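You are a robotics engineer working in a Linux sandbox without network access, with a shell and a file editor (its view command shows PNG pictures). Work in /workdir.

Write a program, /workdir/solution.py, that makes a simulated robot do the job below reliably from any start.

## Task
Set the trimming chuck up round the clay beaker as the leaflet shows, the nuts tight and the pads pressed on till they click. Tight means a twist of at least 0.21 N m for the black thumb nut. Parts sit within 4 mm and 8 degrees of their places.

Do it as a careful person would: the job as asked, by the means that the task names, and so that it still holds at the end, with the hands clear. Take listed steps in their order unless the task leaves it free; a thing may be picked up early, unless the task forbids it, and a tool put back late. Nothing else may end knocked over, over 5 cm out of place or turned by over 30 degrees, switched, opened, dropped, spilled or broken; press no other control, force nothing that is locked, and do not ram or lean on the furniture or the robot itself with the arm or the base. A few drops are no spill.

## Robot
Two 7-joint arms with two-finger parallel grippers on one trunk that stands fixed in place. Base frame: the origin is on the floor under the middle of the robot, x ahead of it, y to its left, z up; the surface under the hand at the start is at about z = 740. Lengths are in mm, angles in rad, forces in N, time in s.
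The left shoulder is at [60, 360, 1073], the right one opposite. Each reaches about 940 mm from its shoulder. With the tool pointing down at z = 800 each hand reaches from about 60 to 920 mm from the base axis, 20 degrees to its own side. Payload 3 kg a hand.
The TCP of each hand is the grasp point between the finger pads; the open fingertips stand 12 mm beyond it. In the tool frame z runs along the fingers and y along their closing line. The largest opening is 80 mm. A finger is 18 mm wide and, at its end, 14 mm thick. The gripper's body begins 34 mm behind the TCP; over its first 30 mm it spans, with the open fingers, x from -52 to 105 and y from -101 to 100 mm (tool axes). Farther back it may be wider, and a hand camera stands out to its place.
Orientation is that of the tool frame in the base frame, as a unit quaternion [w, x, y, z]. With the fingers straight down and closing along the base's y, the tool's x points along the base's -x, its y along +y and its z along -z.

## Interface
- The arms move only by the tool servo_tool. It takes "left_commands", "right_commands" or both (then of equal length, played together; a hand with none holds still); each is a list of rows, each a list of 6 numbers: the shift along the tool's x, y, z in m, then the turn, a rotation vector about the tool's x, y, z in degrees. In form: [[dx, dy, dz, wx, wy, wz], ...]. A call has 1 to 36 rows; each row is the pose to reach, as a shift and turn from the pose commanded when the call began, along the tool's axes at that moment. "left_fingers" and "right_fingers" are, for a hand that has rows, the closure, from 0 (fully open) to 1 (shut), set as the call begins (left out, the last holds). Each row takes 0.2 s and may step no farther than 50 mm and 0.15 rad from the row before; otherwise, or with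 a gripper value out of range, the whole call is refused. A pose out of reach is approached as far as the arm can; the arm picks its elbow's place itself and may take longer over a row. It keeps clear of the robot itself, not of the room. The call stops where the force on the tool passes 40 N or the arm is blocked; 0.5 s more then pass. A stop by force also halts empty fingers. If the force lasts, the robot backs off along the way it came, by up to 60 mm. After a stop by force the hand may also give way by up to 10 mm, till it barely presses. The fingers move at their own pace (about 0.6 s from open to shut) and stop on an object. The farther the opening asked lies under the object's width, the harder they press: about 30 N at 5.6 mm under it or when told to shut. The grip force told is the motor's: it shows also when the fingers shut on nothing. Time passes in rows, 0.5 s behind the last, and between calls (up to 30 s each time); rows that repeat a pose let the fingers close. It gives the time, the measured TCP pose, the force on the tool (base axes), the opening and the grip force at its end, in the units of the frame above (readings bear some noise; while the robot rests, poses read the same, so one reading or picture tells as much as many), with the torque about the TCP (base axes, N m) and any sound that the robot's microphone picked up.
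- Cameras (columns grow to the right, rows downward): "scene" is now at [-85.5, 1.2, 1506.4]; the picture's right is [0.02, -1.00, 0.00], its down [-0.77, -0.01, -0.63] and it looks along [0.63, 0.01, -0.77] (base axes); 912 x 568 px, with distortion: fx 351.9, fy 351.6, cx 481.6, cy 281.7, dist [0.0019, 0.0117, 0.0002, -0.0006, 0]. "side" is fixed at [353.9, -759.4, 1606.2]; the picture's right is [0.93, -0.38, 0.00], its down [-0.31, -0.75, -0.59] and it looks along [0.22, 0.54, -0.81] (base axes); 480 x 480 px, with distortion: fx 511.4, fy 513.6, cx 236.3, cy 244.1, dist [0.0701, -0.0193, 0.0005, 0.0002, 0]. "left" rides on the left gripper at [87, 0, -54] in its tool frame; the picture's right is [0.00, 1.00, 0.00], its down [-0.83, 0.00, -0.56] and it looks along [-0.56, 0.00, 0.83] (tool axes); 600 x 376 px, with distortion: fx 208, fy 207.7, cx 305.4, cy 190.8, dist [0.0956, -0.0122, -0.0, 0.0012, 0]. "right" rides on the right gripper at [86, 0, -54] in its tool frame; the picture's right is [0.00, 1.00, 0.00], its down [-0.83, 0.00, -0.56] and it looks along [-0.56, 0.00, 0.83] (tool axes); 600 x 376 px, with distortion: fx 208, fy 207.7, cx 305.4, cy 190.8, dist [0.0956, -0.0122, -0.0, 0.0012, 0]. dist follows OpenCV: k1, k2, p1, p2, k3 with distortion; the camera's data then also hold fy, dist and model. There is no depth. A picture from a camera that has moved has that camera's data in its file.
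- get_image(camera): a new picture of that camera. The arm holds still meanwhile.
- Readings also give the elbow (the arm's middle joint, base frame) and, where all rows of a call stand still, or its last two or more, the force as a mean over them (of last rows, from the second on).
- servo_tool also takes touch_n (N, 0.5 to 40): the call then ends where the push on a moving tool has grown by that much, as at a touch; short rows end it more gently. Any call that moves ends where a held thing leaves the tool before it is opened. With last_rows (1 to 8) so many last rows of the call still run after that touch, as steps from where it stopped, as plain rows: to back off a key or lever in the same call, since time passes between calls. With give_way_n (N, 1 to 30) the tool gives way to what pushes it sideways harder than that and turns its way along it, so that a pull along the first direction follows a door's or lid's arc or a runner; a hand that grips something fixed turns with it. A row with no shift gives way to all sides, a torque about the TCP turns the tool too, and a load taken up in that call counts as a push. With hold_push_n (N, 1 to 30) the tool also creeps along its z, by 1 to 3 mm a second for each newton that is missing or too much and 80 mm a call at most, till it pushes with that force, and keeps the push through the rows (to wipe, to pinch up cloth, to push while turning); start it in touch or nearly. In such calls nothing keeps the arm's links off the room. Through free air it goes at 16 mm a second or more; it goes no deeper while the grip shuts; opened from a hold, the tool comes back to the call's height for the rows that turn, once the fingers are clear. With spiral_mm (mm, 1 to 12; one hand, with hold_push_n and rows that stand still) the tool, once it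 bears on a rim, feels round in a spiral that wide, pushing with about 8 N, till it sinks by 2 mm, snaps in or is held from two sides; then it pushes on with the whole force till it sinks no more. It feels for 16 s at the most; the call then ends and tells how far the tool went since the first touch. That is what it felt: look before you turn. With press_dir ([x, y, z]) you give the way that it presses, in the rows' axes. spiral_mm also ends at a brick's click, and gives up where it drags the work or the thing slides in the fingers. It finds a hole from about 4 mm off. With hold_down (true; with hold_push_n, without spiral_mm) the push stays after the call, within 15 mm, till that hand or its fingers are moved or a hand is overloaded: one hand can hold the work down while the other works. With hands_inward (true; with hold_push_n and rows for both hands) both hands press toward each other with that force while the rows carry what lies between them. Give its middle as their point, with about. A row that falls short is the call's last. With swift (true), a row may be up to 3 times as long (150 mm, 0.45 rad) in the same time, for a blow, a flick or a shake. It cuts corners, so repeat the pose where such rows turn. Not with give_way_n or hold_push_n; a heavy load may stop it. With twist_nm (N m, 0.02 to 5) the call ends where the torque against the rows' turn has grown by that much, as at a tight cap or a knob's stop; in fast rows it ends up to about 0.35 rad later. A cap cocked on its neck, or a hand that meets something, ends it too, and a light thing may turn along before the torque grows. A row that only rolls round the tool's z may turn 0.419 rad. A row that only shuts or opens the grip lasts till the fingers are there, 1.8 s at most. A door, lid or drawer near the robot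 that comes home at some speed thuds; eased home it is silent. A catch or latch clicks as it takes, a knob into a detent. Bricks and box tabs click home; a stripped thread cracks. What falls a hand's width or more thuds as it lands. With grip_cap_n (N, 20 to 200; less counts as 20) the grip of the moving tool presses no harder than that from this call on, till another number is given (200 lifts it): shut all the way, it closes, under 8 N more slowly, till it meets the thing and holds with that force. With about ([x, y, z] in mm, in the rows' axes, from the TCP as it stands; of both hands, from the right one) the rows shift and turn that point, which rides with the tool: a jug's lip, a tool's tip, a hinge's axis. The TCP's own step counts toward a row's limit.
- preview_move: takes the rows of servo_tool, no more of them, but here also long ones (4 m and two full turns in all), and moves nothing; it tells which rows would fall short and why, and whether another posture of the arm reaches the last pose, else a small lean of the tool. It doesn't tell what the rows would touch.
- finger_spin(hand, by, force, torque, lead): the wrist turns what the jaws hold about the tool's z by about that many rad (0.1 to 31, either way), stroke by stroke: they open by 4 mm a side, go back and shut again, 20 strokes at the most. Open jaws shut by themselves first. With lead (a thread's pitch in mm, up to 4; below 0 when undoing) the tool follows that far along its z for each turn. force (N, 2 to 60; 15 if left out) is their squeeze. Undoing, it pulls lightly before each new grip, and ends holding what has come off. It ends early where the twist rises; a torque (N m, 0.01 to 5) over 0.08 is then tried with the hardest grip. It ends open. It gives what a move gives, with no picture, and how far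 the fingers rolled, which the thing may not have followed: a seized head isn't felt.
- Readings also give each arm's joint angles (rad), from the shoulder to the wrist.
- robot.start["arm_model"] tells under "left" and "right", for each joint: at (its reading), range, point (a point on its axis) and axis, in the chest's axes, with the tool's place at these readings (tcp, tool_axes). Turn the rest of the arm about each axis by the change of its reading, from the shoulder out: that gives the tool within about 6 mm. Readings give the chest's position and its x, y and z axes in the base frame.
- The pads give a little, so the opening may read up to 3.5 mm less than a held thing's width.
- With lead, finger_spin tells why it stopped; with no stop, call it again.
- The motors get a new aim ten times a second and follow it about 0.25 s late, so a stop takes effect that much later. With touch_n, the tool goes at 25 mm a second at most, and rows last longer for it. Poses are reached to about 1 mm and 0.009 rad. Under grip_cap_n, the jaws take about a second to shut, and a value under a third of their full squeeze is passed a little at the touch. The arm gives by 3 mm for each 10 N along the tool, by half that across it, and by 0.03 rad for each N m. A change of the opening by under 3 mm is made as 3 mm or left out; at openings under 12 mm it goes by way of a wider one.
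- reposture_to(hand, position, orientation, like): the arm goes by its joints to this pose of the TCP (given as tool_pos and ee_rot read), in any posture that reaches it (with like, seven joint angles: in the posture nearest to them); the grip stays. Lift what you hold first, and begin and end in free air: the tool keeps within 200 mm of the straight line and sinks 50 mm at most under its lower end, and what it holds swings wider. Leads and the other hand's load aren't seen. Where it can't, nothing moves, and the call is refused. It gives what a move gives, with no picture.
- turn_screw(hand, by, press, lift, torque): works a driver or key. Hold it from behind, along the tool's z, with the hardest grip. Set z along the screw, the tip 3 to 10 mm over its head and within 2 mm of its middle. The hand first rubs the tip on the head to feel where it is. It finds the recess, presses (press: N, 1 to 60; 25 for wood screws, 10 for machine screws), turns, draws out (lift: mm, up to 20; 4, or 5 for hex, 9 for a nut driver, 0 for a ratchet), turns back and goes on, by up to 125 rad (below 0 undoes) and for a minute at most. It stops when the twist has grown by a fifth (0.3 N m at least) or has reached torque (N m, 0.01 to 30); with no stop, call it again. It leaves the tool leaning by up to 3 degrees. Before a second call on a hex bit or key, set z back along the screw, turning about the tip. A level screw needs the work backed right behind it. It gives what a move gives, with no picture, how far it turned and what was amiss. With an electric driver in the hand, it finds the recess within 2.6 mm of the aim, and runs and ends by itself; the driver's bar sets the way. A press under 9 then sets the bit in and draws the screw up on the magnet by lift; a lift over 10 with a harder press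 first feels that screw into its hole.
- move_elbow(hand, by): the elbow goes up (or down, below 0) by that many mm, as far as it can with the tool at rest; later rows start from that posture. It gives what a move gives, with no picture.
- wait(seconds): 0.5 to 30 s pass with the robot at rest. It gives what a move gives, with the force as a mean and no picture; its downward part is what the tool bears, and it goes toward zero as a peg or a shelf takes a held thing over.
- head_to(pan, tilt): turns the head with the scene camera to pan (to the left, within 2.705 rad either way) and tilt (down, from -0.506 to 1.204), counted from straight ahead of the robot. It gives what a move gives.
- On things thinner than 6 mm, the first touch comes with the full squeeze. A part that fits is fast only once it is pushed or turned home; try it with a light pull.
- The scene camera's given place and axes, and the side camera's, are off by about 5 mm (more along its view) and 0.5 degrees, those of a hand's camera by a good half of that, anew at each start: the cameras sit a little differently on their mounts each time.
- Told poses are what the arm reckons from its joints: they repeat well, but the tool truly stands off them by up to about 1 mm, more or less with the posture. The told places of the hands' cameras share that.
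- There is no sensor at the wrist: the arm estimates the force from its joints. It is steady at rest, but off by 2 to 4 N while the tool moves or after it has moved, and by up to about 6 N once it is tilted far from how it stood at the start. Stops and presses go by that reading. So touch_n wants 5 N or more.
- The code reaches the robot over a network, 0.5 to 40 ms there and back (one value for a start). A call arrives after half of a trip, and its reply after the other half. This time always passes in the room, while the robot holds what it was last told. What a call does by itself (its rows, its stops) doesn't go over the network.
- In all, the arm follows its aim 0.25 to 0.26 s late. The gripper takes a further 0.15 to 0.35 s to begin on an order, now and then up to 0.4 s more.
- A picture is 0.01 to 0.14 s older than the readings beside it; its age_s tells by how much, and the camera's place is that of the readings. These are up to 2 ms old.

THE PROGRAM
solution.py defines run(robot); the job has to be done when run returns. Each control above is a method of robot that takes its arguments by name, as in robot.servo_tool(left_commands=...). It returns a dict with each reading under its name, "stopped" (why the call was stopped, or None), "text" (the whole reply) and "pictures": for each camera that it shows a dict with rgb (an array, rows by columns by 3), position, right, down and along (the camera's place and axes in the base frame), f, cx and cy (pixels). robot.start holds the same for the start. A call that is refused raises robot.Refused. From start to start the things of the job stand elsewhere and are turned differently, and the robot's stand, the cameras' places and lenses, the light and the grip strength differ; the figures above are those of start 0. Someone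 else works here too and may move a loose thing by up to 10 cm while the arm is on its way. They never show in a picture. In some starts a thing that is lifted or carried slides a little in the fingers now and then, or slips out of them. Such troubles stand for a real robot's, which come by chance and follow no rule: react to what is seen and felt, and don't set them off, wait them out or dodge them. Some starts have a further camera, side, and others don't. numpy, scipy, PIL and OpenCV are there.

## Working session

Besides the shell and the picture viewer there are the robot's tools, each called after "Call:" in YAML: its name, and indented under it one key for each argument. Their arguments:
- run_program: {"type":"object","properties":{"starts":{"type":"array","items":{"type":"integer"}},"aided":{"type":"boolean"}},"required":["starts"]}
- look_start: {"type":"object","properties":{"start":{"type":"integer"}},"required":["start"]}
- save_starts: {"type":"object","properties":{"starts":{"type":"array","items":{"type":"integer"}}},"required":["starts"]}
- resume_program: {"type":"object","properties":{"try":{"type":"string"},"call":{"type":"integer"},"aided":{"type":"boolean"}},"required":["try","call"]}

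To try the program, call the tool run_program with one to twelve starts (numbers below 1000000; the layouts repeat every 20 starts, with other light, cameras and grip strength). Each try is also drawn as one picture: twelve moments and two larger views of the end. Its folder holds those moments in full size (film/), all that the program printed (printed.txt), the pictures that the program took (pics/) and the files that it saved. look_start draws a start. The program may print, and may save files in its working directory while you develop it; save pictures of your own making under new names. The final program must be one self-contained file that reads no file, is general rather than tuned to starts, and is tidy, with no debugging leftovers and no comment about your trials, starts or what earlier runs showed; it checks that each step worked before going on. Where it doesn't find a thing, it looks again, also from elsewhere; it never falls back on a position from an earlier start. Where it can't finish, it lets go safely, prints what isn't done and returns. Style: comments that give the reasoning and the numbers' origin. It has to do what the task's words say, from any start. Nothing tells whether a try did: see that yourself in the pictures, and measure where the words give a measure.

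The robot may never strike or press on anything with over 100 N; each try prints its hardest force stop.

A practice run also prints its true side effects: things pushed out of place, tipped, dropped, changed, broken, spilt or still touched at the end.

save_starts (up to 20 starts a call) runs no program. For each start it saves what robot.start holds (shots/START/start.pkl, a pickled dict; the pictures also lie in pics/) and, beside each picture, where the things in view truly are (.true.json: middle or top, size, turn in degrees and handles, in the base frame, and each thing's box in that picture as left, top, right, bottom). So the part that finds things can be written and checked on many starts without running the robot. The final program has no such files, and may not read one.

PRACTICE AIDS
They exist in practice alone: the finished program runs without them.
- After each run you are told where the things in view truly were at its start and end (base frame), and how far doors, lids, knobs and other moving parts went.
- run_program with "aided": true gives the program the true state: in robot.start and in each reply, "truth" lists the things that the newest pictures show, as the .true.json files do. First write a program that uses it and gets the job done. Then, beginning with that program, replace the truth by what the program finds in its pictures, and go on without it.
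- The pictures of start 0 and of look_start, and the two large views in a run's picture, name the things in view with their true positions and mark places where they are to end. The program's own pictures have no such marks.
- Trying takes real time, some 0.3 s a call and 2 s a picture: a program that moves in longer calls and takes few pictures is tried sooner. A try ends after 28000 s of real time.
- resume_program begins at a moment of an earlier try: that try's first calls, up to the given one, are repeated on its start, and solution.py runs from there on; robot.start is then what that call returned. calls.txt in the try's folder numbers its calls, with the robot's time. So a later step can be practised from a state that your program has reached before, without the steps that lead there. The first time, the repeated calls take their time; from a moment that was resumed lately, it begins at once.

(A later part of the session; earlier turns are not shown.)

```bash
cd /workdir && cat src/60_planning.py; cat dbg.py build.py rep.py vw.py
```

```text
# ----------------------------------------------------------------------------
# Choosing grips. Everything on the bench stands on it, so a hand that is clear in some pose
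# can also come straight down to that pose: only the end poses need checking.
# ----------------------------------------------------------------------------

# The arm takes the part with the tool at `pick` and the fingers opened so wide, and brings it to `frame`.
Plan = collections.namedtuple('Plan', 'cost arm part pick opening frame')
RELEASE = 8  # the fingers open this much wider than a part to let it go


def finger_tip_depth(pitch):
    """How far the pads' lowest corner (12 mm ahead of the TCP, 9 mm aside) lies under the TCP."""
    return 12 * np.cos(np.radians(pitch)) + 9 * abs(np.sin(np.radians(pitch)))


def reach_cost(arm, tool, obstacles):
    """What speaks against this tool pose for the arm and the hand's body; infinite if it can't be."""
    joints = arm.posture(tool)
    if joints is None:
        return np.inf
    _, points, axes = arm.chain(joints)
    # The wrist and the forearm lie within 60 mm of these points.
    wrist = np.vstack([points[4] + np.outer((-50, 0, 50), axes[5]), steps(points[4], points[3], 80)])
    room = min(clearance(wrist, obstacles, 75) - 60, clearance(to_world(tool, HAND_SKIN), obstacles))
    slack = np.minimum(joints - arm.model['range'][:, 0], arm.model['range'][:, 1] - joints).min()
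    straight = ramp(-joints[3], -1.2, -0.85) + ramp(-joints[5], -0.4, -0.18)
    cost = 2 * straight + abs(joints[2]) + abs(joints[4]) / 3 + 2 * ramp(-slack, -0.5, -0.15)
    across = ramp(-arm.sign * tool[1, 3], 0, 400)  # toward the other arm, which waits on its own side
    return np.inf if room < 4 else cost + 2 * across + 2 * ramp(-room, -12, -4)


def finger_room(tool, opening, obstacles):
    return clearance(to_world(tool, finger_skin(round(opening))), obstacles)


def grips(bench, part, pitches, rolls=(0,)):
    """Ways to hold the part, in groups that differ only in the side from which the hand comes."""
    kind, frame = part.kind, part.frame
    if kind is JAW:
        centres, sides = [(x, 0, kind.grips[0]) for x in (0, 15, -15, 28, -28)], (0, 180)
    else:
        # The sides include those from which a lying part can be held, or one that stands close by the rack.
        tilt = angle(part.axis, Z)
        frame = pose(frame[:3, 3], swing(Z, part.axis) @ turn(Z, heading(part.axis if tilt > 5 else bench.board[:3, 0])))
        centres, sides = [(0, 0, height) for height in kind.grips], range(0, 360, 15)
    choices = [((pitch / 17) ** 2 + 0.6 * rank + abs(roll) / 3, centre, pitch, roll)
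               for rank, centre in enumerate(centres) for pitch in pitches for roll in rolls]
    for cost, centre, pitch, roll in sorted(choices):
        group = []
        for side in sides:
            tool = frame @ pose(centre + (finger_tip_depth(pitch) - 12) * Z, attitude(side, pitch) @ turn(X, roll))
            lean = angle(tool[:3, 2], -Z)
            if lean > 62 or abs(tool[2, 1]) > 0.45:
                continue
            tips = to_world(tool, finger_skin(round(kind.width + 10)))
            tool[2, 3] += max(0, 1.2 - np.min(tips[:, 2] - bench.ground(tips)))
            line = to_local(tool, to_world(frame, np.linspace(*[(*centre[:2], end) for end in kind.band], 50)))
            held = np.mean((np.abs(line[:, 0]) < 9) & (line[:, 2] > -7) & (line[:, 2] < 12)) * np.ptp(kind.band)
            if held > min(4.5, 0.55 * np.ptp(kind.band)):
                group.append((lean / 40 + 2 * (1 - min(held / min(10, np.ptp(kind.band)), 1)), tool))
        yield cost, group


def best_picks(bench, arm, part, group, least_room=1.0):
    """The two cheapest tool poses of the group that the arm can take, as (cost, tool, opening)."""
    obstacles, near = bench.obstacles(), bench.things(part) + bench.bystanders + bench.floors[1:]
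    if part.kind is WASHER:
        near = [body for body in near if body.shape is not PEG or np.linalg.norm(body.middle - part.middle) > 20]
    picks = []
    for cost, tool in group:
        rooms = [(finger_room(tool, part.kind.width + spare, near), spare) for spare in (12, 6)]
        # The pads may land up to a millimetre off, on a neighbour as on the part itself.
        room, spare = max(rooms, key=lambda pair: min(pair[0], pair[1] / 2))
        if room > least_room:
            cost += 2 * ramp(-min(room, spare / 2), -5, -1) + reach_cost(arm, tool, obstacles)
            cost += 2 * sum(np.linalg.norm(strain_of(tool, failed, np.zeros(3))) < 25 for failed in bench.failed_picks)
            picks.append((cost, tool, min(part.kind.width + spare, FULL_OPENING)))
    return sorted([pick for pick in picks if pick[0] < np.inf], key=lambda pick: pick[0])[:2]


def placing_cost(bench, arm, part, pick, frame, fall):
    """What speaks against bringing the part to this pose. It may be let go up to `fall` above it."""
    tool, obstacles = frame @ inverse(part.frame) @ pick, bench.obstacles(part)
    for height in np.arange(1, fall + 1.1, 2):
        room = finger_room(shifted(tool, height * Z), part.kind.width + RELEASE, obstacles)
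        if room > 1:
            twist = abs(arm.bearing(tool)[0] - arm.bearing(pick)[0])
            return height / 3 + ramp(-room, -4, -1) + twist / 200 + reach_cost(arm, tool, obstacles)
    return np.inf


def turned_frames(frame, step):
    return [frame @ pose(rotation=turn(Z, yaw)) for yaw in range(0, 360, step)]


def plan_fitting(bench, arms, part, frame):
    """The best plan that takes the part straight to its place, or None."""
    kind, best = part.kind, None
    steepest, fall = {POST: 50, PAD: 45, NUT: 40}.get(kind, 30), 0 if kind in (PAD, NUT) else 6
    frames = [frame] if kind is JAW else turned_frames(frame, 15)
    for base, group in grips(bench, part, range(-steepest, steepest + 1, 5)):
        if best and base + 1.5 > best.cost:
            break
        for arm in arms:
            for cost, pick, opening in best_picks(bench, arm, part, group):
                for end in frames if not best or base + cost < best.cost else ():
                    total = base + cost + placing_cost(bench, arm, part, pick, end, fall)
                    if total < (best.cost if best else np.inf):
                        best = Plan(total, arm, part, pick, opening, end)
    return best


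def plan_either_way(bench, arms, part, frame):
    """The same, where either end of a lying part may become its top."""
    plan = plan_fitting(bench, arms, part, frame)
    if plan is None and part.kind.reversible and angle(part.axis, Z) > 55:
        part.frame = reversed_pose(part, X).frame
        plan = plan_fitting(bench, arms, part, frame)
    return plan


def free_spots(bench, part, shunned):
    """Level places with room round them, away from the shunned things; roomy ones in easy reach first."""
    spots = [to_world(bench.board, (x, y, 0)) for x in range(-145, 110, 40) for y in range(-320, 321, 40)]
    if part.kind in (WASHER, NUT, PAD, SPINNER):
        spots += [to_world(bench.plate.frame @ station, (-95, 0, SEAT)) for station in STATIONS]
    others, ranked = [body for body in bench.things(part) if body is not bench.plate], []
    for spot in spots:
        room = clearance(spot[None] + 8 * Z, others, 90)
        if spot[2] < PLATE_TOP:
            room = min(room, np.linalg.norm((spot - bench.plate.middle)[:2]) - 120)
        if room > max(part.shape.radius + 14, 32) and clearance(spot[None], shunned, 130) >= 130:
            ranked.append((np.hypot(spot[0] - 520, spot[1] / 2) + np.linalg.norm(spot - part.middle) / 4 - 2 * room, spot))
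    return [spot for _, spot in sorted(ranked, key=lambda pair: pair[0])]


def plans_to_lay_down(bench, arm, part, pick, opening, attitudes, spots):
    """Plans that put the part, held so, on one of the spots in one of these attitudes, turned as suits the arm."""
    for spot in spots[:6] + [spot for spot in spots[6:] if spot[2] > PLATE_TOP]:
        frames = [bench.rested(part.kind, spot, turn(Z, yaw) @ rotation).frame
                  for rotation in attitudes for yaw in range(0, 360, 30)]
        costs = [placing_cost(bench, arm, part, pick, frame, 0) for frame in frames]
        yield from (Plan(costs[i], arm, part, pick, opening, frames[i]) for i in np.argsort(costs)[:4] if costs[i] < 5)


def plans_to_shift(bench, arms, part, attitudes, rolls=(0,), shunned=(), least_room=1.0):
    """Plans that take the part up and put it on a free spot in one of these attitudes."""
    spots = free_spots(bench, part, shunned)
    picks = [(base + cost, arm, pick, opening) for base, group in grips(bench, part, range(-140, 141, 10), rolls)
             for arm in arms for cost, pick, opening in best_picks(bench, arm, part, group, least_room)]

    def ease(pick):
        """The turn of the part is best shared evenly between the leans at both ends."""
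        leans = [angle((rotation @ part.frame[:3, :3].T @ pick[2][:3, :3])[:, 2], -Z) for rotation in attitudes]
        return (angle(pick[2][:3, 2], -Z) ** 2 + min(leans) ** 2) / 17 ** 2 + pick[0] / 2

    for _, arm, pick, opening in sorted(picks, key=ease)[:8]:
        yield from plans_to_lay_down(bench, arm, part, pick, opening, attitudes, spots)


def plans_to_prepare(bench, arms, parts, frame):
    """Plans for parts that can't go straight to their place: they get a better pose, or more room."""
    upright, lying = [np.eye(3)], [turn(Y, 90)]

    def leads_on(plan, onward):
        before, plan.part.frame = plan.part.frame, plan.frame
        found = onward(plan.part)
        plan.part.frame = before
        return found

    def fits(part):
        return plan_either_way(bench, arms, part, frame) is not None

    def fits_or_stands(part):
        return fits(part) or any(plans_to_shift(bench, arms, part, upright))

    for part in parts:
        plans = itertools.islice(plans_to_shift(bench, arms, part, lying if part.kind is POST else upright), 8)
        yield from (plan for plan in plans if leads_on(plan, fits))
    for part in parts:
        neighbours = sorted((body for body in bench.loose if body is not part and body.kind not in (POST, WASHER)),
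                            key=lambda body: np.linalg.norm(body.middle - part.middle) - body.shape.radius)
        for other in neighbours:
            if np.linalg.norm(other.middle - part.middle) < 70 + 1.5 * other.shape.radius:
                yield from plans_to_shift(bench, arms, other, upright, shunned=[part])
    for part in parts:
        if angle(part.axis, Z) > 50 and part.kind is not JAW:
            plans = itertools.islice(plans_to_shift(bench, arms, part, lying), 12)
            yield from (plan for plan in plans if leads_on(plan, fits_or_stands))
    # Last, a grip that sits askew or brushes a neighbour will do to bring a part into the open as it is.
    for (rolls, least_room), part in itertools.product((((-15, 15), 1.0), ((0,), -1.5)), parts):
        yield from plans_to_shift(bench, arms, part, [part.frame[:3, :3]], rolls, least_room=least_room)


def nut_grip(foot, yaw, pitch):
    """The pads, 19 mm long, cover the nut's rim both where its thread begins and where it ends."""
    return pose(foot + (NUT.grips[0] + 3 + finger_tip_depth(pitch) - 12) * Z, attitude(yaw, pitch))


def plan_strokes(bench, arms, nut, foot):
    """An arm, a pitch, and the yaws from and to which it can turn the nut about its stud; or None."""
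    obstacles, best = bench.obstacles(nut), (-np.inf, None)
    for pitch, arm in itertools.product(sorted(range(-30, 31, 5), key=abs), arms):
        if best[0] > 140 - 2 * abs(pitch) and pitch:
            break
        yaws = arm.easy_yaw(foot) + np.arange(160, -161, -10)  # clockwise is toward lower yaws
        costs = np.array([reach_cost(arm, nut_grip(foot, yaw, pitch), obstacles) for yaw in yaws])
        for first, last in itertools.combinations(range(len(yaws)), 2):
            worth = 10 * (last - first) - 2 * abs(pitch) - 15 * costs[first:last + 1].max() - abs(first + last - 32) / 9
            if 4 <= last - first <= 16 and worth > best[0]:
                best = worth, (arm, pitch, yaws[first], yaws[last])
    return best[1]


def plan_push(bench, arms, point):
    """An arm, and the tool pose in which its shut fingertips stand on the point."""
    choices = []
    for arm, yaw, pitch in itertools.product(arms, range(0, 360, 30), (0, 10, -10)):
        tool = pose(point, attitude(yaw, pitch)) @ pose(-12 * Z)
        way = np.linalg.norm(arm.tool[:3, 3] - point) / 200 + abs(arm.bearing(tool)[0] - arm.bearing(arm.tool)[0]) / 200
        choices.append((reach_cost(arm, tool, bench.obstacles()) + abs(pitch) / 3 + way, arm, tool))
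    return min(choices, key=lambda choice: choice[0])[1:]


def plan_looks(bench, arms, part):
    """Two arms and tool poses from which the part is seen closely, plainly and from different sides."""
    others, obstacles = bench.things(part), bench.obstacles()
    points = part.skin[::7]
    choices = []
    for arm, yaw, ahead in itertools.product(arms, range(0, 360, 30), (0, 50, 100, -40)):
        for height in (40, 65, 90, 120):
            tool = pose(part.middle + (height + part.shape.radius) * Z, attitude(yaw)) @ pose(ahead * X)
            eye = to_world(tool, arm.mount[:3, 3])
            cost = np.linalg.norm(eye - part.middle) / 40 + angle(part.middle - eye, tool[:3, :3] @ arm.mount[:3, 2]) / 15
            choices.append((cost + abs(arm.bearing(tool)[0] - arm.easy_yaw(tool[:3, 3])) / 100, arm, tool, eye))

    @functools.cache
    def hindrance(index):
        _, arm, tool, eye = choices[index]
        if clearance(to_world(tool, arm.skin(FULL_OPENING)), obstacles) < 15:
            return np.inf
        return reach_cost(arm, tool, obstacles) + 8 * hidden(eye, points, others).mean()

    def cheapest(extra):
        best = np.inf, None
        for cost, index in sorted((choice[0] + extra(choice), index) for index, choice in enumerate(choices)):
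            if cost < best[0]:
                best = min(best, (cost + hindrance(index), index), key=lambda pair: pair[0])
        if best[1] is None:
            raise Mishap(f'the {part.kind.name} is out of reach')
        return choices[best[1]]

    first = cheapest(lambda choice: 0)
    side = (first[3] - part.middle) * (1, 1, 0)
    second = cheapest(lambda choice: abs(angle((choice[3] - part.middle) * (1, 1, 0), side) - 90) / 12
                      + 3 * (choice[1] is not first[1]))
    return first[1:3], second[1:3]


# ---- development logging (not part of the final program)
import sys as _sys, time as _time, pickle as _pickle
np.set_printoptions(precision=1,suppress=True,linewidth=200)
_LOG=open('log.txt','w'); _N=[0,0]; _ST={'depth':0,'truth':None}
def log(*a): print(f'{_N[0]:4d}'+' '*_ST['depth'],*a,file=_LOG,flush=True)
def _nm(x):
    if isinstance(x,Plan): return f'{x.arm.side} {x.part.kind.name} at {x.part.middle} cost {x.cost:.1f} lean {angle(x.pick[:3,2],-Z):.0f} b {angle((inverse(x.part.frame)@x.pick)[:3,2],-Z):.0f} open {x.opening} to {x.frame[:3,3]}'
    if isinstance(x,Body): return f'{x.kind.name if x.kind else "-"}{x.middle} t{angle(x.axis,Z):.0f}'
    if isinstance(x,Arm): return x.side
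    if isinstance(x,Place): return f'{x.kind.name}@{x.frame[:3,3]}'
    if isinstance(x,(float,np.floating)): return f'{x:.2f}'
    if isinstance(x,(View,np.ndarray)): return ''
    return str(x)[:60]
def _wrap(cls,name):
    f=getattr(cls,name)
    def g(self,*a,**k):
        log('>',name,*map(_nm,a)); _ST['depth']+=1; t=_time.process_time()
        try:
            r=f(self,*a,**k)
            if r is not None: log('=',_nm(r),*([_nm(a[0])] if name=='inspect' else []),*_AG[:4]); _AG.clear()
            return r
        except Exception as e: log('!!',repr(e),*_AG[:6]); _AG.clear(); raise
        finally: _ST['depth']-=1
    setattr(cls,name,g)
for _n in ('take_stock','inspect','calibrate'): _wrap(Lookout,_n)
for _n in ('move_toward','take','put','confirm','tighten','click_home','lay_down'): _wrap(Job,_n)
def _tight(self,nut,place,f=Job.tighten):
    _ST['st']=[]
    try: return f(self,nut,place)
    finally: log('strokes',''.join(_ST['st']),'nut z',nut.frame[2,3].round(1))
Job.tighten=_tight
def _look(self,arm,*more,f=Job.look_at_chuck):
    b=[x.frame.copy() for x in (self.bench.plate,*more) if x.shape]; v=f(self,arm,*more); B=self.bench
    o=B.things()+([arm.held()] if arm.load else [])
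    log('chuck',*[f'{x.kind.name if x.kind else "plate"} {strain_of(x.frame,f0,x.shape.middle)} a{agreement(x,[v],[y for y in o if y is not x]):.2f}' for x,f0 in zip(dict.fromkeys(x for x in (B.plate,*more) if x.shape),b)])
    return v
Job.look_at_chuck=_look
def _hold(self,arm,view,f=Job.measure_hold):
    b=arm.load.frame; f(self,arm,view); h=arm.held(); t=''
    if h.kind is PAD: h.shape=Shape(Squashed(*PAD.shape.solids, arm.load.frame[1, :3], min(arm.opening / PAD.width, 1)))
    if _ST['truth']:
        c=min(_ST['truth'],key=lambda t:np.linalg.norm(h.middle-t.get('centre',(0,0,0)))); t=f"truth {h.middle-c['centre']} tilt {angle(h.axis,Z):.1f}/{c.get('tilt')}" if np.linalg.norm(h.middle-c['centre'])<15 else ''
    log('hold',strain_of(arm.load.frame,b,h.shape.middle),f'a{agreement(h,[view]):.2f}',t)
Job.measure_hold=_hold
def _score(self,body,views,f=Search.score):
    r=f(self,body,views)
    if _sys._getframe(1).f_code.co_name=='take': log('last look',f'{r:.2f}',_nm(body))
    return r
Search.score=_score
_AG=[]
def _agree(*a,f=agreement,**k):
    r=f(*a,**k); n=[_sys._getframe(i).f_code.co_name for i in (1,2)]
    if n[0]=='confirm' or n[0]=='<listcomp>' and n[1]=='confirm' or 'tighten' in n and n[0]=='<lambda>' or n[0]=='calibrate': _AG.append(f'{r:.2f}@{a[0].frame[2,3]:.0f}')
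    return r
agreement=_agree
class _Robot:
    def __init__(s,r): s.r=r; s.start=r.start; s.Refused=r.Refused
    def __getattr__(s,name):
        def g(**k):
            _N[0]+=1
            r=getattr(s.r,name)(**k)
            if 'truth' in r: _ST['truth']=r['truth']
            if name=='get_image':
                _N[1]+=1; h=k['camera']; p=r['pictures'][h]
                if h!='scene' and _ST.get('job'):
                    J=_ST['job']; a=J.arms[h=='right']; B=J.bench
                    if _N[1]%80==0: _ST['pk']=open(f'views{_N[1]}.pkl','wb')
                    _pickle.dump(dict(by=[b.frame for b in B.bystanders if b.shape is LEAFLET],pic={x:y for x,y in p.items() if x!='rgb'},jpg=cv2.imencode('.png',np.asarray(p['rgb']))[1],side=h,mount=a.mount,told=a.told_mount,white=a.white,opening=a.opening,truth=r.get('truth'),
                        load=a.load and (a.load.kind.name,a.load.frame),plate=B.plate.frame,board=B.board,loose=[(b.kind.name,b.frame) for b in B.loose],fitted=[(b.kind.name,b.frame) for b in B.fitted],n=_N[0]),_ST['pk']); _ST['pk'].flush()
                log('. pic',_N[1],h); return r
            h='left' if 'left_commands' in k or k.get('hand')=='left' else 'right'
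            ex=[l[:150] for l in r['text'].split('\n') if l.startswith(('heard','stopped')) or 'spiral' in l or 'short' in l or 'touch' in l]
            o={x:(round(y,2) if isinstance(y,float) else y) for x,y in k.items() if not x.endswith('commands') and x!='press_dir'}
            if 'twist_nm' in k: _ST.setdefault('st',[]).append('S' if r['stopped'] else '-')
            if name!='head_to': log('.',name[:5],h[0],len(k.get(h+'_commands',[])),f"t{r['t']:.0f}",np.array(r[h+'_tool_pos']),'F',np.array(r[h+'_force']),f"Tz{r[h+'_torque'][2]:.2f} w{r[h+'_opening']} y{heading(qp(r[h+'_ee_rot'])[:,1])-90:.2f}",o or '',ex or '')
            return r
        return g
def qp(q): return Rotation.from_quat([*q[1:],q[0]]).as_matrix()
def _init(self,robot,f=Lookout.__init__): f(self,robot); _ST['job']=self; _ST['pk']=open('views.pkl','wb')
Lookout.__init__=_init
def run(robot,f=run):
    t=_time.process_time()
    f(_Robot(robot)); print('calls',_N,'cpu',round(_time.process_time()-t))
import glob,sys
src=''.join(open(f).read() for f in sorted(glob.glob('/workdir/src/*.py')))
for f in sys.argv[1:]: src+='\n\n'+open(f).read()
open('/workdir/solution.py','w').write(src); compile(src,'solution.py','exec'); print(len(src.splitlines()),'lines')
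# compact anomaly report of run logs
import sys,glob,re,numpy as np
for pat in sys.argv[1:]:
  for d in sorted(glob.glob(f'runs/{pat}*')):
    try: L=open(d+'/log.txt').read().split('\n')
    except FileNotFoundError: print(d,'no log'); continue
    print('==',d); last=''; st=[]; insp={}; snap=[]; conf={}
    for i,l in enumerate(L):
        n=l[:4].strip(); t=l[4:].strip()
        if t.startswith('> take '): last=t[7:].split(' at ')[0]+' '+re.search(r'lean.* b \d+',t).group(0)
        if t.startswith('!!') and not L[i-1][4:].strip().startswith('!!'): print(' ',n,last,t[:200])
        if t.startswith('> lay_down'): print(' ',n,t[:130])
        if t.startswith('hold'):
            v=np.array(re.search(r'\[(.*?)\]',t).group(1).split(),float); a=float(re.search(r' a([\d.]+)',t).group(1)); m=re.search(r'truth \[(.*?)\] tilt ([\d.]+)/(\d+)',t)
            e=np.array(m.group(1).split(),float)-(.7,0,-.5) if m else np.zeros(3)
            if np.linalg.norm(v[:3])>1.8 or np.linalg.norm(v[3:])>3 or a<.42 or np.linalg.norm(e)>2 or m and abs(float(m.group(2))-float(m.group(3)))>3: print(' ',n,last,t)
        if t.startswith('chuck'):
            v=np.array(re.search(r'\[(.*?)\]',t).group(1).split(),float); a=min(map(float,re.findall(r' a([\d.]+)',t)))
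            if np.linalg.norm(v[:3])>2 or a<.38: print(' ',n,last,t)
        if 'spiral' in t: print(' ',n,last,'spiral',t[t.find("['"):][:120])
        elif 'stopped in' in t and 'twist_nm' not in t: print(' ',n,last,t[:230])
        if 'heard' in t:
            if 'snap' in t: snap.append(re.search(r"hold_push_n': (\d+)",t).group(1) if 'hold_push' in t else '?')
            else: print(' ',n,last,t[t.find("['"):][:100])
        if t.startswith('strokes'): st.append(t[8:].replace(' nut z ','@'))
        m=re.match(r'= (0\.\d+|-0\.\d+) ([a-z ]+)\[',t)
        if m: insp.setdefault(m.group(2),[]).append(float(m.group(1)))
        m=re.match(r'= ([a-z ]+)\[.*? (0\.\d+)@',t)
        if m: conf.setdefault(m.group(1),[]).append(float(m.group(2)))
    print('  nuts',*st,'snap',*snap,'| insp',*[f'{k[-4:]}{min(v):.2f}' for k,v in insp.items() if min(v)<.6],'| conf',*[f'{k[-4:]}{min(v):.2f}' for k,v in conf.items() if min(v)<.5],'| elbow',sum('move_' in l and '. ' in l[:14] for l in L))
from dev import *
KINDS={k.name:k for k in (MAT,CONE,JAW,WASHER,NUT,POST,PAD,BEAKER,SPINNER)}
def loadv(run):
    out={}
    for name in sorted(glob.glob(f'runs/{run}/views*.pkl')):
        f=open(name,'rb')
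        while True:
            try: e=pickle.load(f)
            except Exception: break
            out[e['n']]=e
    out=dict(sorted(out.items()))
    return out
def view_of(e):
    p=dict(e['pic'],rgb=cv2.imdecode(e['jpg'],1)); return View(p,told_camera(p)@inverse(e['told']),e['mount'],e['opening'],e['white'])
def bench_of(e):
    B=Bench(Body(PLATE,e['board'])); B.plate.frame=e['plate']; B.bystanders=[Body(LEAFLET,f) for f in e.get('by',())]
    B.loose=[Body(KINDS[n].shape,f,KINDS[n]) for n,f in e['loose']]; B.fitted=[Body(KINDS[n].shape,f,KINDS[n]) for n,f in e['fitted']]; return B
def held_of(e,v): return Body(KINDS[e['load'][0]].shape,v.tool@e['load'][1],KINDS[e['load'][0]])
def near(B,p): return min(B.loose+B.fitted,key=lambda b:np.linalg.norm(b.middle-p))
def tile(ims,out,cols=4,h=260):
    ims=[cv2.resize(i,(int(i.shape[1]*h/i.shape[0]),h)) for i in ims]; rows=[np.hstack(ims[i:i+cols]) for i in range(0,len(ims),cols)]; w=max(r.shape[1] for r in rows)
    cv2.imwrite(out,np.vstack([np.pad(r,((0,0),(0,w-r.shape[1]),(0,0))) for r in rows]))
def crop(v,b,img=None,pad=25):
    uv=v.project(to_world(b.frame,b.shape.edges()[:,:3])); lo=np.maximum(uv.min(0)-pad,0).astype(int); hi=np.minimum(uv.max(0)+pad,v.size).astype(int)
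    im=v.rgb[...,::-1] if img is None else np.repeat((255*img).astype(np.uint8)[...,None],3,2)
    return im[lo[1]:hi[1],lo[0]:hi[0]][::-1,::-1].copy()
```

```bash
cd /workdir && cat tmp/sub.py; for s in 40 54 57; do echo == $s; grep -n "passed\|40 N" runs/024_start$s/log.txt | cut -c1-250; done
```

```text
def sub(f,a,b):
    f='/workdir/src/'+f; s=open(f).read(); assert s.count(a)==1,(f,a,s.count(a)); open(f,'w').write(s.replace(a,b))
== 40
847: 661  . servo r 1 t1130 [ 518.4 -157.3  821.4] F [-0.7  0.9  0.2] Tz0.00 w29.9 y-211.32 {'grip_cap_n': 200, 'right_fingers': 1.0} ['stopped in row 1 (right hand): the force on the tool passed its limit at 40 N (the readings are from after the sto
== 54
1258: 983   . servo l 1 t1668 [519.2  25.2 800. ] F [-1.7  3.1  5.5] Tz0.06 w20.4 y-180.11 {'grip_cap_n': 200, 'left_fingers': 1.0} ['stopped in row 1 (left hand): the force on the tool passed its limit at 40 N (the readings are from after the stop);
== 57
1283:1044   . servo r 1 t1710 [ 656.6 -356.4  768.3] F [-0.8  0.8 -0.2] Tz0.31 w20.0 y75.37 {'grip_cap_n': 200, 'right_fingers': 1.0} ['stopped in row 1 (right hand): the force on the tool passed its limit at 40 N (the readings are from after the sto
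```

```bash
cd /workdir && python rep.py 024 | cut -c1-200 | head -150
```

```text
== runs/024_start40
  661 right thumb nut lean 15 b 15 . servo r 1 t1130 [ 518.4 -157.3  821.4] F [-0.7  0.9  0.2] Tz0.00 w29.9 y-211.32 {'grip_cap_n': 200, 'right_fingers': 1.0} ['stopped in row 1 (right hand): the forc
  nuts -------------S@803.7 -------------S@803.6 --------------S@803.3 snap 14 25 20 | insp post0.57 | conf | elbow 3
== runs/024_start41
  282 left jaw lean 16 b 5 hold [-1.2 -0.   2.9 -0.  -0.9  0. ] a0.83
  289 left jaw lean 16 b 5 spiral ['the left tool went since the first touch: [-1.5, 0.9, 0.0]', 'stopped in row 17 (left hand): it sank and bears again, 
  299 left jaw lean 16 b 5 spiral ['the left tool went since the first touch: [-1.2, 1.0, -0.2]', 'stopped in row 19 (left hand): it sank and bears again,
  309 left jaw lean 16 b 5 spiral ['the left tool went since the first touch: [0.2, 1.8, -19.4]', 'stopped in row 25 (left hand): it sank and bears again,
  437 left thumb nut lean 10 b 10 chuck plate [-1.8 -0.9 -0.3  0.  -0.  -0.3] a0.66
  nuts --------------------S@804.0 ----S----SS--S@803.4 -------------SSS@804.0 snap 20 20 20 | insp post0.53 | conf | elbow 4
== runs/024_start43
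  293 left jaw lean 5 b 5 spiral ['the left tool went since the first touch: [-0.4, 1.7, -19.0]', 'stopped in row 16 (left hand): it sank and bears again
  697 right thumb nut lean 0 b 0 ['heard: thud, thud, thud, thud']
  1072 left beaker lean 0 b 0 !! Mishap('the beaker is not where it was')
  1201 left beaker lean 0 b 0 !! Unfinished('no beaker is to be found')
  nuts --S--S-S-----S@803.9 -------------S@804.7 ----SS-------S@804.7 snap 20 20 20 | insp aker0.10 | conf | elbow 9
== runs/024_start47
  295 left jaw lean 5 b 5 spiral ['the left tool went since the first touch: [-0.1, 1.8, -19.3]', 'stopped in row 25 (left hand): it sank and bears again
  1037 right pad lean 51 b 40 hold [ 0.6 -0.  -0.1  0.   3.2 -0. ] a0.62
  1067 > lay_down left beaker at [809.4 363.  767.5] cost 1.7 lean 50 b 40 open 69.5 to [569.9 125.  752. ]
  nuts S--SS----------S@803.3 --S-----------S@804.1 -------S-----S@803.1 snap 20 25 20 | insp post0.52 | conf | elbow 3
== runs/024_start48
  342 left jaw lean 10 b 10 spiral ['the left tool went since the first touch: [-0.2, 1.2, -19.4]', 'stopped in row 24 (left hand): it sank and bears again
  1099 right post lean 0 b 0 hold [ 2.3 -0.1 -0.   0.2  4.6 -0. ] a0.63
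  1102 right post lean 0 b 0 hold [ 2.2 -0.1 -0.2  0.1  4.2 -0. ] a0.62
  1107 right post lean 0 b 0 spiral ['the right tool went since the first touch: [1.1, 2.4, -0.2]']
  1114 right post lean 0 b 0 hold [ 0.9 -0.   7.5  0.  -0.4 -0. ] a0.58
  1121 right post lean 0 b 0 spiral ['the right tool went since the first touch: [0.0, -3.0, -0.2]']
  1125 right post lean 0 b 0 hold [ -6.    0.1   2.2   0.1 -10.8  -0. ] a0.52
  1128 right post lean 0 b 0 hold [ 3.6 -0.  -0.3  0.1  6.  -0. ] a0.47
  1135 right post lean 0 b 0 spiral ['the right tool went since the first touch: [-0.6, 2.4, 0.0]']
  1137 right post lean 0 b 0 !! Mishap('the post does not go home')
  1137 > lay_down right post at [593.3  41.3 843.4] cost 0.7 lean 3 b 3 open 9.9 to [519.5  75.2 782. ]
  1142 right post lean 0 b 0 hold [ -6.6   0.2   0.3  -0.2 -11.8  -0. ] a0.51
  1246 right post lean 0 b 0 !! Unfinished('the post can not be gripped where it lies')
  nuts S-----SSS-----SS@803.8 ---------S----SS@804.2 --S--S-----S-SS@803.9 snap | insp  nut0.11 post0.12 | conf | elbow 5
== runs/024_start49
  262 left jaw lean 0 b 0 hold [-0.2 -0.   2.7 -0.  -0.1  0.2] a0.87
  388 right washer lean 5 b 5 hold [-0.5  0.1  3.3 -0.  -0.6 -0. ] a0.50
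  960 right pad lean 0 b 0 !! Mishap('the fingers did not get round the pad')
  1042 left pad lean 0 b 0 !! Mishap('the fingers did not get round the pad')
  1058 left pad lean 0 b 0 !! Mishap('the fingers did not get round the pad')
  1075 left pad lean 0 b 0 !! Mishap('the fingers did not get round the pad')
  1117 right beaker lean 0 b 0 . servo r 5 t1811 [339.  300.6 853.1] F [ 1.4 -1.1  0.5] Tz-0.15 w44.5 y74.89  ['stopped in row 5 (right hand): the held thing left the tool; the commanded pose is now t
  1118 right beaker lean 0 b 0 !! Mishap('the beaker slipped out of the fingers')
  nuts --S-S--------SS@803.8 S------S------S@804.3 -------------S@804.7 snap 20 14 20 | insp cone0.57 post0.49 | conf | elbow 5
== runs/024_start52
  nuts -------------S@803.9 ---------S--S-S@804.1 -------------SS@804.4 snap 14 20 14 | insp post0.55 | conf | elbow 5
== runs/024_start53
  315 left jaw lean 23 b 15 hold [ 0.7  0.   1.2 -0.1  4.2 -0.2] a0.78
  915 right pad lean 10 b 10 hold [ 0.9 -0.   2.2  0.   0.1  0. ] a0.62
  950 left beaker lean 59 b 30 hold [-1.3 -0.2  1.5  0.1 -1.5 -0. ] a0.71
  973 right spinner lean 0 b 0 . servo r 6 t1614 [461.   36.8 869.8] F [ 0.7  1.5 -0.1] Tz0.13 w0.0 y-239.84  ['stopped in row 4 (right hand): the held thing left the tool; the commanded pose is now t
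  974 right spinner lean 0 b 0 !! Mishap('the spinner slipped out of the fingers')
  nuts -----------S-S@803.9 -------------S@804.3 -------------S@803.4 snap 20 14 20 | insp post0.54 | conf | elbow 4
== runs/024_start54
  280 left jaw lean 5 b 5 spiral ['the left tool went since the first touch: [0.8, 1.1, -14.5]', 'stopped in row 29 (left hand): it sank and bears again,
  296 left jaw lean 5 b 5 . servo l 18 t432 [556.5 209.1 885.9] F [-1.3  1.  -0.9] Tz0.10 w0.0 y39.17  ['heard: thud', 'stopped in row 5 (left hand): the held thing left the tool; the commanded pose i
  296 left jaw lean 5 b 5 ['heard: thud', 'stopped in row 5 (left hand): the held thing left the tool; the commanded pose is n
  297 left jaw lean 5 b 5 !! Mishap('the jaw slipped out of the fingers')
  385 right washer lean 0 b 0 . servo r 5 t562 [ 630.3 -243.   800.3] F [-0.5 -0.7 -0.6] Tz0.12 w0.0 y29.91  ['stopped in row 5 (right hand): the held thing left the tool; the commanded pose is now th
  386 right washer lean 0 b 0 !! Mishap('the washer slipped out of the fingers')
  713 left thumb nut lean 57 b 10 !! Mishap('the thumb nut is not where it was')
  727 > lay_down left pad at [ 513.  -172.1  765.1] cost 1.8 lean 0 b 0 open 35 to [519.7  25.7 782. ]
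  760 > lay_down right thumb nut at [ 484.6 -148.   766.9] cost 1.7 lean 20 b 70 open 41 to [ 462.  -134.8  766.7]
  764 right thumb nut lean 20 b 70 hold [-0.2 -0.   0.1  0.  -0.3 -0. ] a0.37
  767 right thumb nut lean 20 b 70 hold [-0.   0.1  0.1 -0.   0.5  0. ] a0.33
  983 left pad lean 0 b 0 . servo l 1 t1668 [519.2  25.2 800. ] F [-1.7  3.1  5.5] Tz0.06 w20.4 y-180.11 {'grip_cap_n': 200, 'left_fingers': 1.0} ['stopped in row 1 (left hand): the force on the tool 
  nuts -------------S@803.7 -------------S@804.1 -------------S@803.2 snap 14 20 20 | insp  nut0.43 post0.54 | conf | elbow 6
== runs/024_start57
  264 right jaw lean 21 b 5 spiral ['the right tool went since the first touch: [-1.4, -0.6, -19.5]', 'stopped in row 24 (right hand): it sank and bears ag
  293 left jaw lean 5 b 5 spiral ['the left tool went since the first touch: [-1.8, -0.6, -14.5]', 'stopped in row 25 (left hand): it sank and bears agai
  793 > lay_down left thumb nut at [ 519.2 -340.7  754.2] cost 3.6 lean 33 b 60 open 41 to [ 570.8 -106.   752. ]
  1044 right pad lean 0 b 0 . servo r 1 t1710 [ 656.6 -356.4  768.3] F [-0.8  0.8 -0.2] Tz0.31 w20.0 y75.37 {'grip_cap_n': 200, 'right_fingers': 1.0} ['stopped in row 1 (right hand): the force on the 
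  nuts ------S----------------S@804.6 --S-------S--SS@804.4 -----------S-S@803.3 snap 20 14 14 | insp post0.57 | conf | elbow 8
== runs/024_start58
  279 left jaw lean 5 b 5 spiral ['the left tool went since the first touch: [0.8, 1.4, -19.2]', 'stopped in row 30 (left hand): it sank and bears again,
  306 left jaw lean 0 b 0 spiral ['the left tool went since the first touch: [-1.2, 0.8, -15.4]', 'stopped in row 23 (left hand): it sank and bears again
  nuts -------------SS@803.9 --S---------S-S@804.1 --------S----S@803.7 snap 25 14 14 | insp post0.52 | conf | elbow 9
== runs/024_start59
  200 left cork mat lean 5 b 5 . servo l 6 t295 [663.7  74.5 882.9] F [-0.3  1.4 -0.6] Tz-0.25 w0.0 y3.09  ['stopped in row 6 (left hand): the held thing left the tool; the commanded pose is now the m
  201 left cork mat lean 5 b 5 !! Mishap('the cork mat slipped out of the fingers')
  292 left cork mat lean 5 b 5 !! Mishap('the fingers did not get round the cork mat')
  309 right cork mat lean 5 b 5 !! Mishap('the cork mat is not where it was')
  326 left cork mat lean 15 b 15 !! Mishap('the fingers did not get round the cork mat')
  341 left cork mat lean 5 b 5 chuck plate [-0.4  0.7 -0.2  0.   0.  -0.3] a0.32
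  341 left cork mat lean 5 b 5 hold [-1.4 -0.1 -1.5  0.2 -7.7  0. ] a0.56
  373 left cone lean 0 b 0 spiral ['the left tool went since the first touch: [-0.8, 0.4, -15.1]', 'stopped in row 11 (left hand): it sank and bears again
  401 left jaw lean 5 b 5 spiral ['the left tool went since the first touch: [-1.5, 0.4, -19.5]', 'stopped in row 24 (left hand): it sank and bears again
  427 left jaw lean 14 b 5 spiral ['the left tool went since the first touch: [0.3, 1.8, -19.5]', 'stopped in row 25 (left hand): it sank and bears again,
  441 > lay_down left jaw at [756.8 243.9 760.7] cost 0.5 lean 10 b 10 open 40 to [519.9 235.  752. ]
  469 left jaw lean 5 b 5 . servo l 4 t704 [521.  235.1 800. ] F [ 0.2  0.9 -0.5] Tz-0.46 w0.0 y0.01  ['stopped in row 1 (left hand): the held thing left the tool; the commanded pose is now the measur
  470 left jaw lean 5 b 5 !! Mishap('the jaw slipped out of the fingers')
  521 left jaw lean 5 b 5 spiral ['the left tool went since the first touch: [-1.3, -0.5, -19.4]', 'stopped in row 16 (left hand): it sank and bears agai
  617 left thumb nut lean 0 b 0 . servo l 4 t968 [590.5 -79.7 878.8] F [-0.1  0.6  0.6] Tz-0.29 w0.0 y-134.97  ['stopped in row 4 (left hand): the held thing left the tool; the commanded pose is now t
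  618 left thumb nut lean 0 b 0 !! Mishap('the thumb nut slipped out of the fingers')
  1270 left pad lean 0 b 0 . servo l 5 t2038 [543.6 -98.7 799.8] F [-2.  -1.4 -0.9] Tz-0.41 w0.0 y14.95  ['stopped in row 1 (left hand): the held thing left the tool; the commanded pose is now the mea
  1271 left pad lean 0 b 0 !! Mishap('the pad slipped out of the fingers')
  nuts -S--S-----S-S-SS@803.7 -------------S@804.2 -----S--S--S-S@804.5 snap 14 20 20 | insp  mat0.42 post0.48 | conf | elbow 10
```

```bash
cd /workdir && awk '$1>=274 && $1<=314' runs/024_start41/log.txt | cut -c1-260; echo; awk '$1>=284 && $1<=297' runs/024_start43/log.txt | cut -c1-330
```

```text
 274   . servo l 2 t396 [729.5 405.5 768. ] F [-0.4  1.   1.9] Tz0.01 w40.1 y-145.33  
 275   . servo l 1 t397 [729.5 405.4 768. ] F [-0.3  1.3  1.9] Tz0.01 w27.4 y-145.36 {'grip_cap_n': 200, 'left_fingers': 1.0} 
 276   . servo l 5 t398 [729.7 406.1 794.7] F [0.1 0.6 0. ] Tz-0.13 w27.4 y-145.33  
 276  > put left jaw@[678.9 -36.7 782.3] 
 277   . servo l 5 t400 [729.2 406.7 894.1] F [ 0.   0.7 -0.1] Tz-0.25 w27.4 y-145.33  
 278   . servo l 18 t404 [696.5 122.1 894.9] F [0.2 1.2 0.1] Tz-0.12 w27.4 y-14.06  
 279   . servo l 10 t406 [679.9 -36.4 895.1] F [ 0.9  0.9 -1.1] Tz0.00 w27.2 y60.07  
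 280   . servo l 3 t408 [679.3 -37.2 860.6] F [0.3 0.6 0. ] Tz-0.03 w27.2 y60.07  
 281   . servo l 1 t408 [679.2 -37.2 860.6] F [ 0.3  0.6 -0.2] Tz-0.03 w27.2 y60.07  
 282   . pic 63 left
 282   chuck plate [-0.3 -0.5 -0.3  0.  -0.   0.1] a0.70
 282   hold [-1.2 -0.   2.9 -0.  -0.9  0. ] a0.83 
 283   . servo l 2 t410 [678.  -37.3 850.4] F [0.1 0.6 0.2] Tz-0.02 w27.2 y60.11  
 284   . servo l 1 t410 [678.2 -37.2 850.5] F [0.  0.7 0. ] Tz-0.02 w27.2 y60.11  
 285   . pic 64 left
 285   chuck plate [ 0.1  0.3 -0.2  0.1 -0.   0.1] a0.72
 285   hold [-0.1 -0.   0.1  0.  -0.1  0. ] a0.83 
 286   . servo l 2 t411 [679.2 -36.9 849.4] F [ 0.1  0.3 -0.1] Tz0.02 w27.2 y60.62  
 287   . servo l 30 t418 [679.4 -37.6 822.4] F [-1.7  2.4  6.4] Tz0.00 w27.2 y60.46 {'hold_push_n': 7} 
 288   . servo l 16 t422 [679.4 -37.7 822.4] F [-1.5  2.3  6.3] Tz0.01 w27.2 y60.46 {'hold_push_n': 7} 
 289   . servo l 35 t426 [678.2 -36.7 822.4] F [1.9 0.  0.4] Tz-0.01 w27.2 y59.97 {'hold_push_n': 8, 'spiral_mm': 3} ['the left tool went since the first touch: [-1.5, 0.9, 0.0]', 'stopped in row 17 (left hand): it sank and bears again, or is held from two sid
 290   . servo l 6 t427 [678.  -36.6 854.9] F [ 0.4  0.3 -0.1] Tz-0.34 w27.2 y59.96  
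 291   . servo l 1 t428 [678.  -36.6 854.6] F [ 0.3  0.2 -0.1] Tz-0.35 w27.2 y59.97  
 292   . pic 65 left
 292   chuck plate [ 0.3 -0.3 -0.1  0.  -0.  -0. ] a0.71
 292   hold [-0.  -0.   0.  -0.   0.1  0. ] a0.86 
 293   . servo l 1 t429 [679.  -37.5 850.3] F [-0.9  1.3  0.9] Tz-0.09 w27.2 y60.31  
 294   . servo l 1 t430 [678.9 -37.3 850.1] F [-1.2  0.5  1.6] Tz-0.08 w27.2 y60.31  
 295   . pic 66 left
 295   chuck plate [-0.2  0.1  0.   0.  -0.  -0. ] a0.72
 295   hold [-0.  0. -0. -0.  0. -0.] a0.84 
 296   . servo l 2 t431 [678.9 -37.4 850.1] F [-1.3  0.4  1.6] Tz-0.08 w27.2 y60.31  
 297   . servo l 30 t438 [679.7 -37.9 822.3] F [0.3 0.9 6.7] Tz-0.03 w27.2 y60.37 {'hold_push_n': 7} 
 298   . servo l 16 t441 [679.7 -37.9 822.3] F [0.3 0.8 6.6] Tz-0.03 w27.2 y60.37 {'hold_push_n': 7} 
 299   . servo l 35 t445 [678.6 -36.8 822.1] F [ 1.6  0.3 -0.5] Tz-0.16 w27.2 y58.96 {'hold_push_n': 8, 'spiral_mm': 3} ['the left tool went since the first touch: [-1.2, 1.0, -0.2]', 'stopped in row 19 (left hand): it sank and bears again, or is held from two
 300   . servo l 6 t447 [678.1 -37.  854.5] F [ 0.8  0.2 -0.7] Tz-0.13 w27.2 y58.80  
 301   . servo l 1 t448 [678.2 -37.  854.4] F [ 0.7  0.2 -0.5] Tz-0.13 w27.2 y58.96  
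 302   . pic 67 left
 302   chuck plate [ 0.1 -0.1  0.2  0.  -0.   0. ] a0.72
 302   hold [ 0.1 -0.  -0.   0.   0.5 -0. ] a0.87 
 303   . servo l 1 t449 [678.9 -37.  851. ] F [-0.2  1.1 -0.4] Tz0.10 w27.2 y59.90  
 304   . servo l 1 t450 [678.8 -37.2 851. ] F [-0.2  1.2 -0.4] Tz0.10 w27.2 y59.90  
 305   . pic 68 left
 305   chuck plate [-0.   0.1  0.   0.  -0.   0. ] a0.71
 305   hold [-0. -0.  0.  0. -0.  0.] a0.86 
 306   . servo l 2 t451 [679.  -37.2 849.3] F [0.2 0.6 0.7] Tz0.10 w27.2 y60.37  
 307   . servo l 30 t457 [679.4 -37.9 822.5] F [-0.3  2.7  6.5] Tz0.06 w27.2 y60.37 {'hold_push_n': 7} 
 308   . servo l 17 t461 [679.5 -37.9 822.5] F [0.8 2.6 6.4] Tz0.08 w27.2 y60.48 {'hold_push_n': 7} 
 309   . servo l 35 t467 [679.7 -36.  803. ] F [-0.8  0.1  0.8] Tz0.11 w27.2 y60.58 {'hold_push_n': 8, 'spiral_mm': 3} ['the left tool went since the first touch: [0.2, 1.8, -19.4]', 'stopped in row 25 (left hand): it sank and bears again, or is held from two 
 310   . servo l 1 t468 [679.7 -35.9 802.9] F [-0.3  0.9  0.7] Tz0.12 w36.2 y60.58 {'left_fingers': 0.55} 
 311   . servo l 6 t469 [679.9 -36.9 832.9] F [-0.6  0.1  1.1] Tz-0.16 w36.2 y60.58  
 311  > confirm left jaw@[679.  -37.4 781.8]
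 312   . servo l 2 t471 [679.9 -36.8 832.8] F [-0.5  0.3  1.2] Tz-0.14 w53.2 y60.58 {'left_fingers': 0.34} 
 313   . pic 69 left
 313   chuck plate [ 0.  -0.1 -0.1  0.   0.  -0. ] a0.60
 313   = jaw[679.8 -36.3 790.5] t0 0.84@782 0.51@785 0.55@789 0.38@792
 313  = jaw[679.8 -36.3 790.5] t0
 313 > move_toward jaw@[678.5  86.9 781.8]
 313  > take left jaw at [675.5 270.4 760.7] cost 2.3 lean 5 b 5 open 40 to [678.5  86.9 781.8]
 314   . servo l 2 t473 [680.2 -36.5 873.3] F [-0.1  0.1 -0.2] Tz-0.16 w53.2 y60.58  

 284   . servo l 3 t413 [629.1 -37.5 861.7] F [ 0.3 -1.4 -0.5] Tz0.07 w27.3 y60.22  
 285   . servo l 1 t414 [629.1 -37.5 861.5] F [-0.4 -0.6 -0.2] Tz0.08 w27.3 y60.22  
 286   . pic 65 left
 286   chuck plate [ 0.   0.2 -0.2  0.  -0.   0.2] a0.74
 286   hold [ 0.1  0.  -0.   0.1 -0.2 -0.3] a0.87 
 287   . servo l 3 t416 [628.9 -36.7 849.2] F [-0.4 -0.1  2.1] Tz0.21 w27.3 y60.20  
 288   . servo l 1 t416 [628.9 -36.7 848.9] F [-0.3 -0.1  2.1] Tz0.20 w27.3 y60.20  
 289   . pic 66 left
 289   chuck plate [ 0.   0.   0.3  0.1 -0.   0.2] a0.75
 289   hold [-0.  -0.  -0.   0.1 -0.  -0. ] a0.86 
 290   . servo l 2 t418 [629.8 -36.7 847.9] F [0.4 0.5 0.9] Tz0.15 w27.3 y60.22  
 291   . servo l 30 t424 [629.9 -37.6 820.9] F [-2.9  1.4  6.2] Tz0.13 w27.3 y60.06 {'hold_push_n': 7} 
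 292   . servo l 17 t428 [630.  -37.7 820.9] F [-2.9  1.4  6.3] Tz0.13 w27.3 y60.06 {'hold_push_n': 7} 
 293   . servo l 35 t432 [629.6 -35.8 801.7] F [-1.5  0.5  1.3] Tz0.13 w27.0 y60.99 {'hold_push_n': 8, 'spiral_mm': 3} ['the left tool went since the first touch: [-0.4, 1.7, -19.0]', 'stopped in row 16 (left hand): it sank and bears again, or is held from two sides; the commanded pose is now the measured one']
 294   . servo l 1 t433 [629.5 -35.7 801.6] F [-1.5  0.8  0.6] Tz0.13 w36.0 y60.99 {'left_fingers': 0.55} 
 295   . servo l 6 t434 [629.8 -35.8 831.6] F [-0.8  0.2  0.7] Tz0.06 w36.0 y60.99  
 295  > confirm left jaw@[629.7 -37.  781.9]
 296   . servo l 2 t436 [629.8 -35.8 831.6] F [-0.9 -0.1  0.9] Tz0.07 w53.0 y60.99 {'left_fingers': 0.34} 
 297   . pic 67 left
 297   chuck plate [ 0.1 -0.   0.   0.   0.  -0.2] a0.64
 297   = jaw[629.9 -35.9 790.7] t0 0.81@782 0.56@785 0.44@789 0.41@792
 297  = jaw[629.9 -35.9 790.7] t0
 297 > move_toward jaw@[628.9  87.5 782.1]
 297  > take left jaw at [665.3 428.2 748.7] cost 4.6 lean 0 b 0 open 34 to [628.9  87.5 782.1]
```

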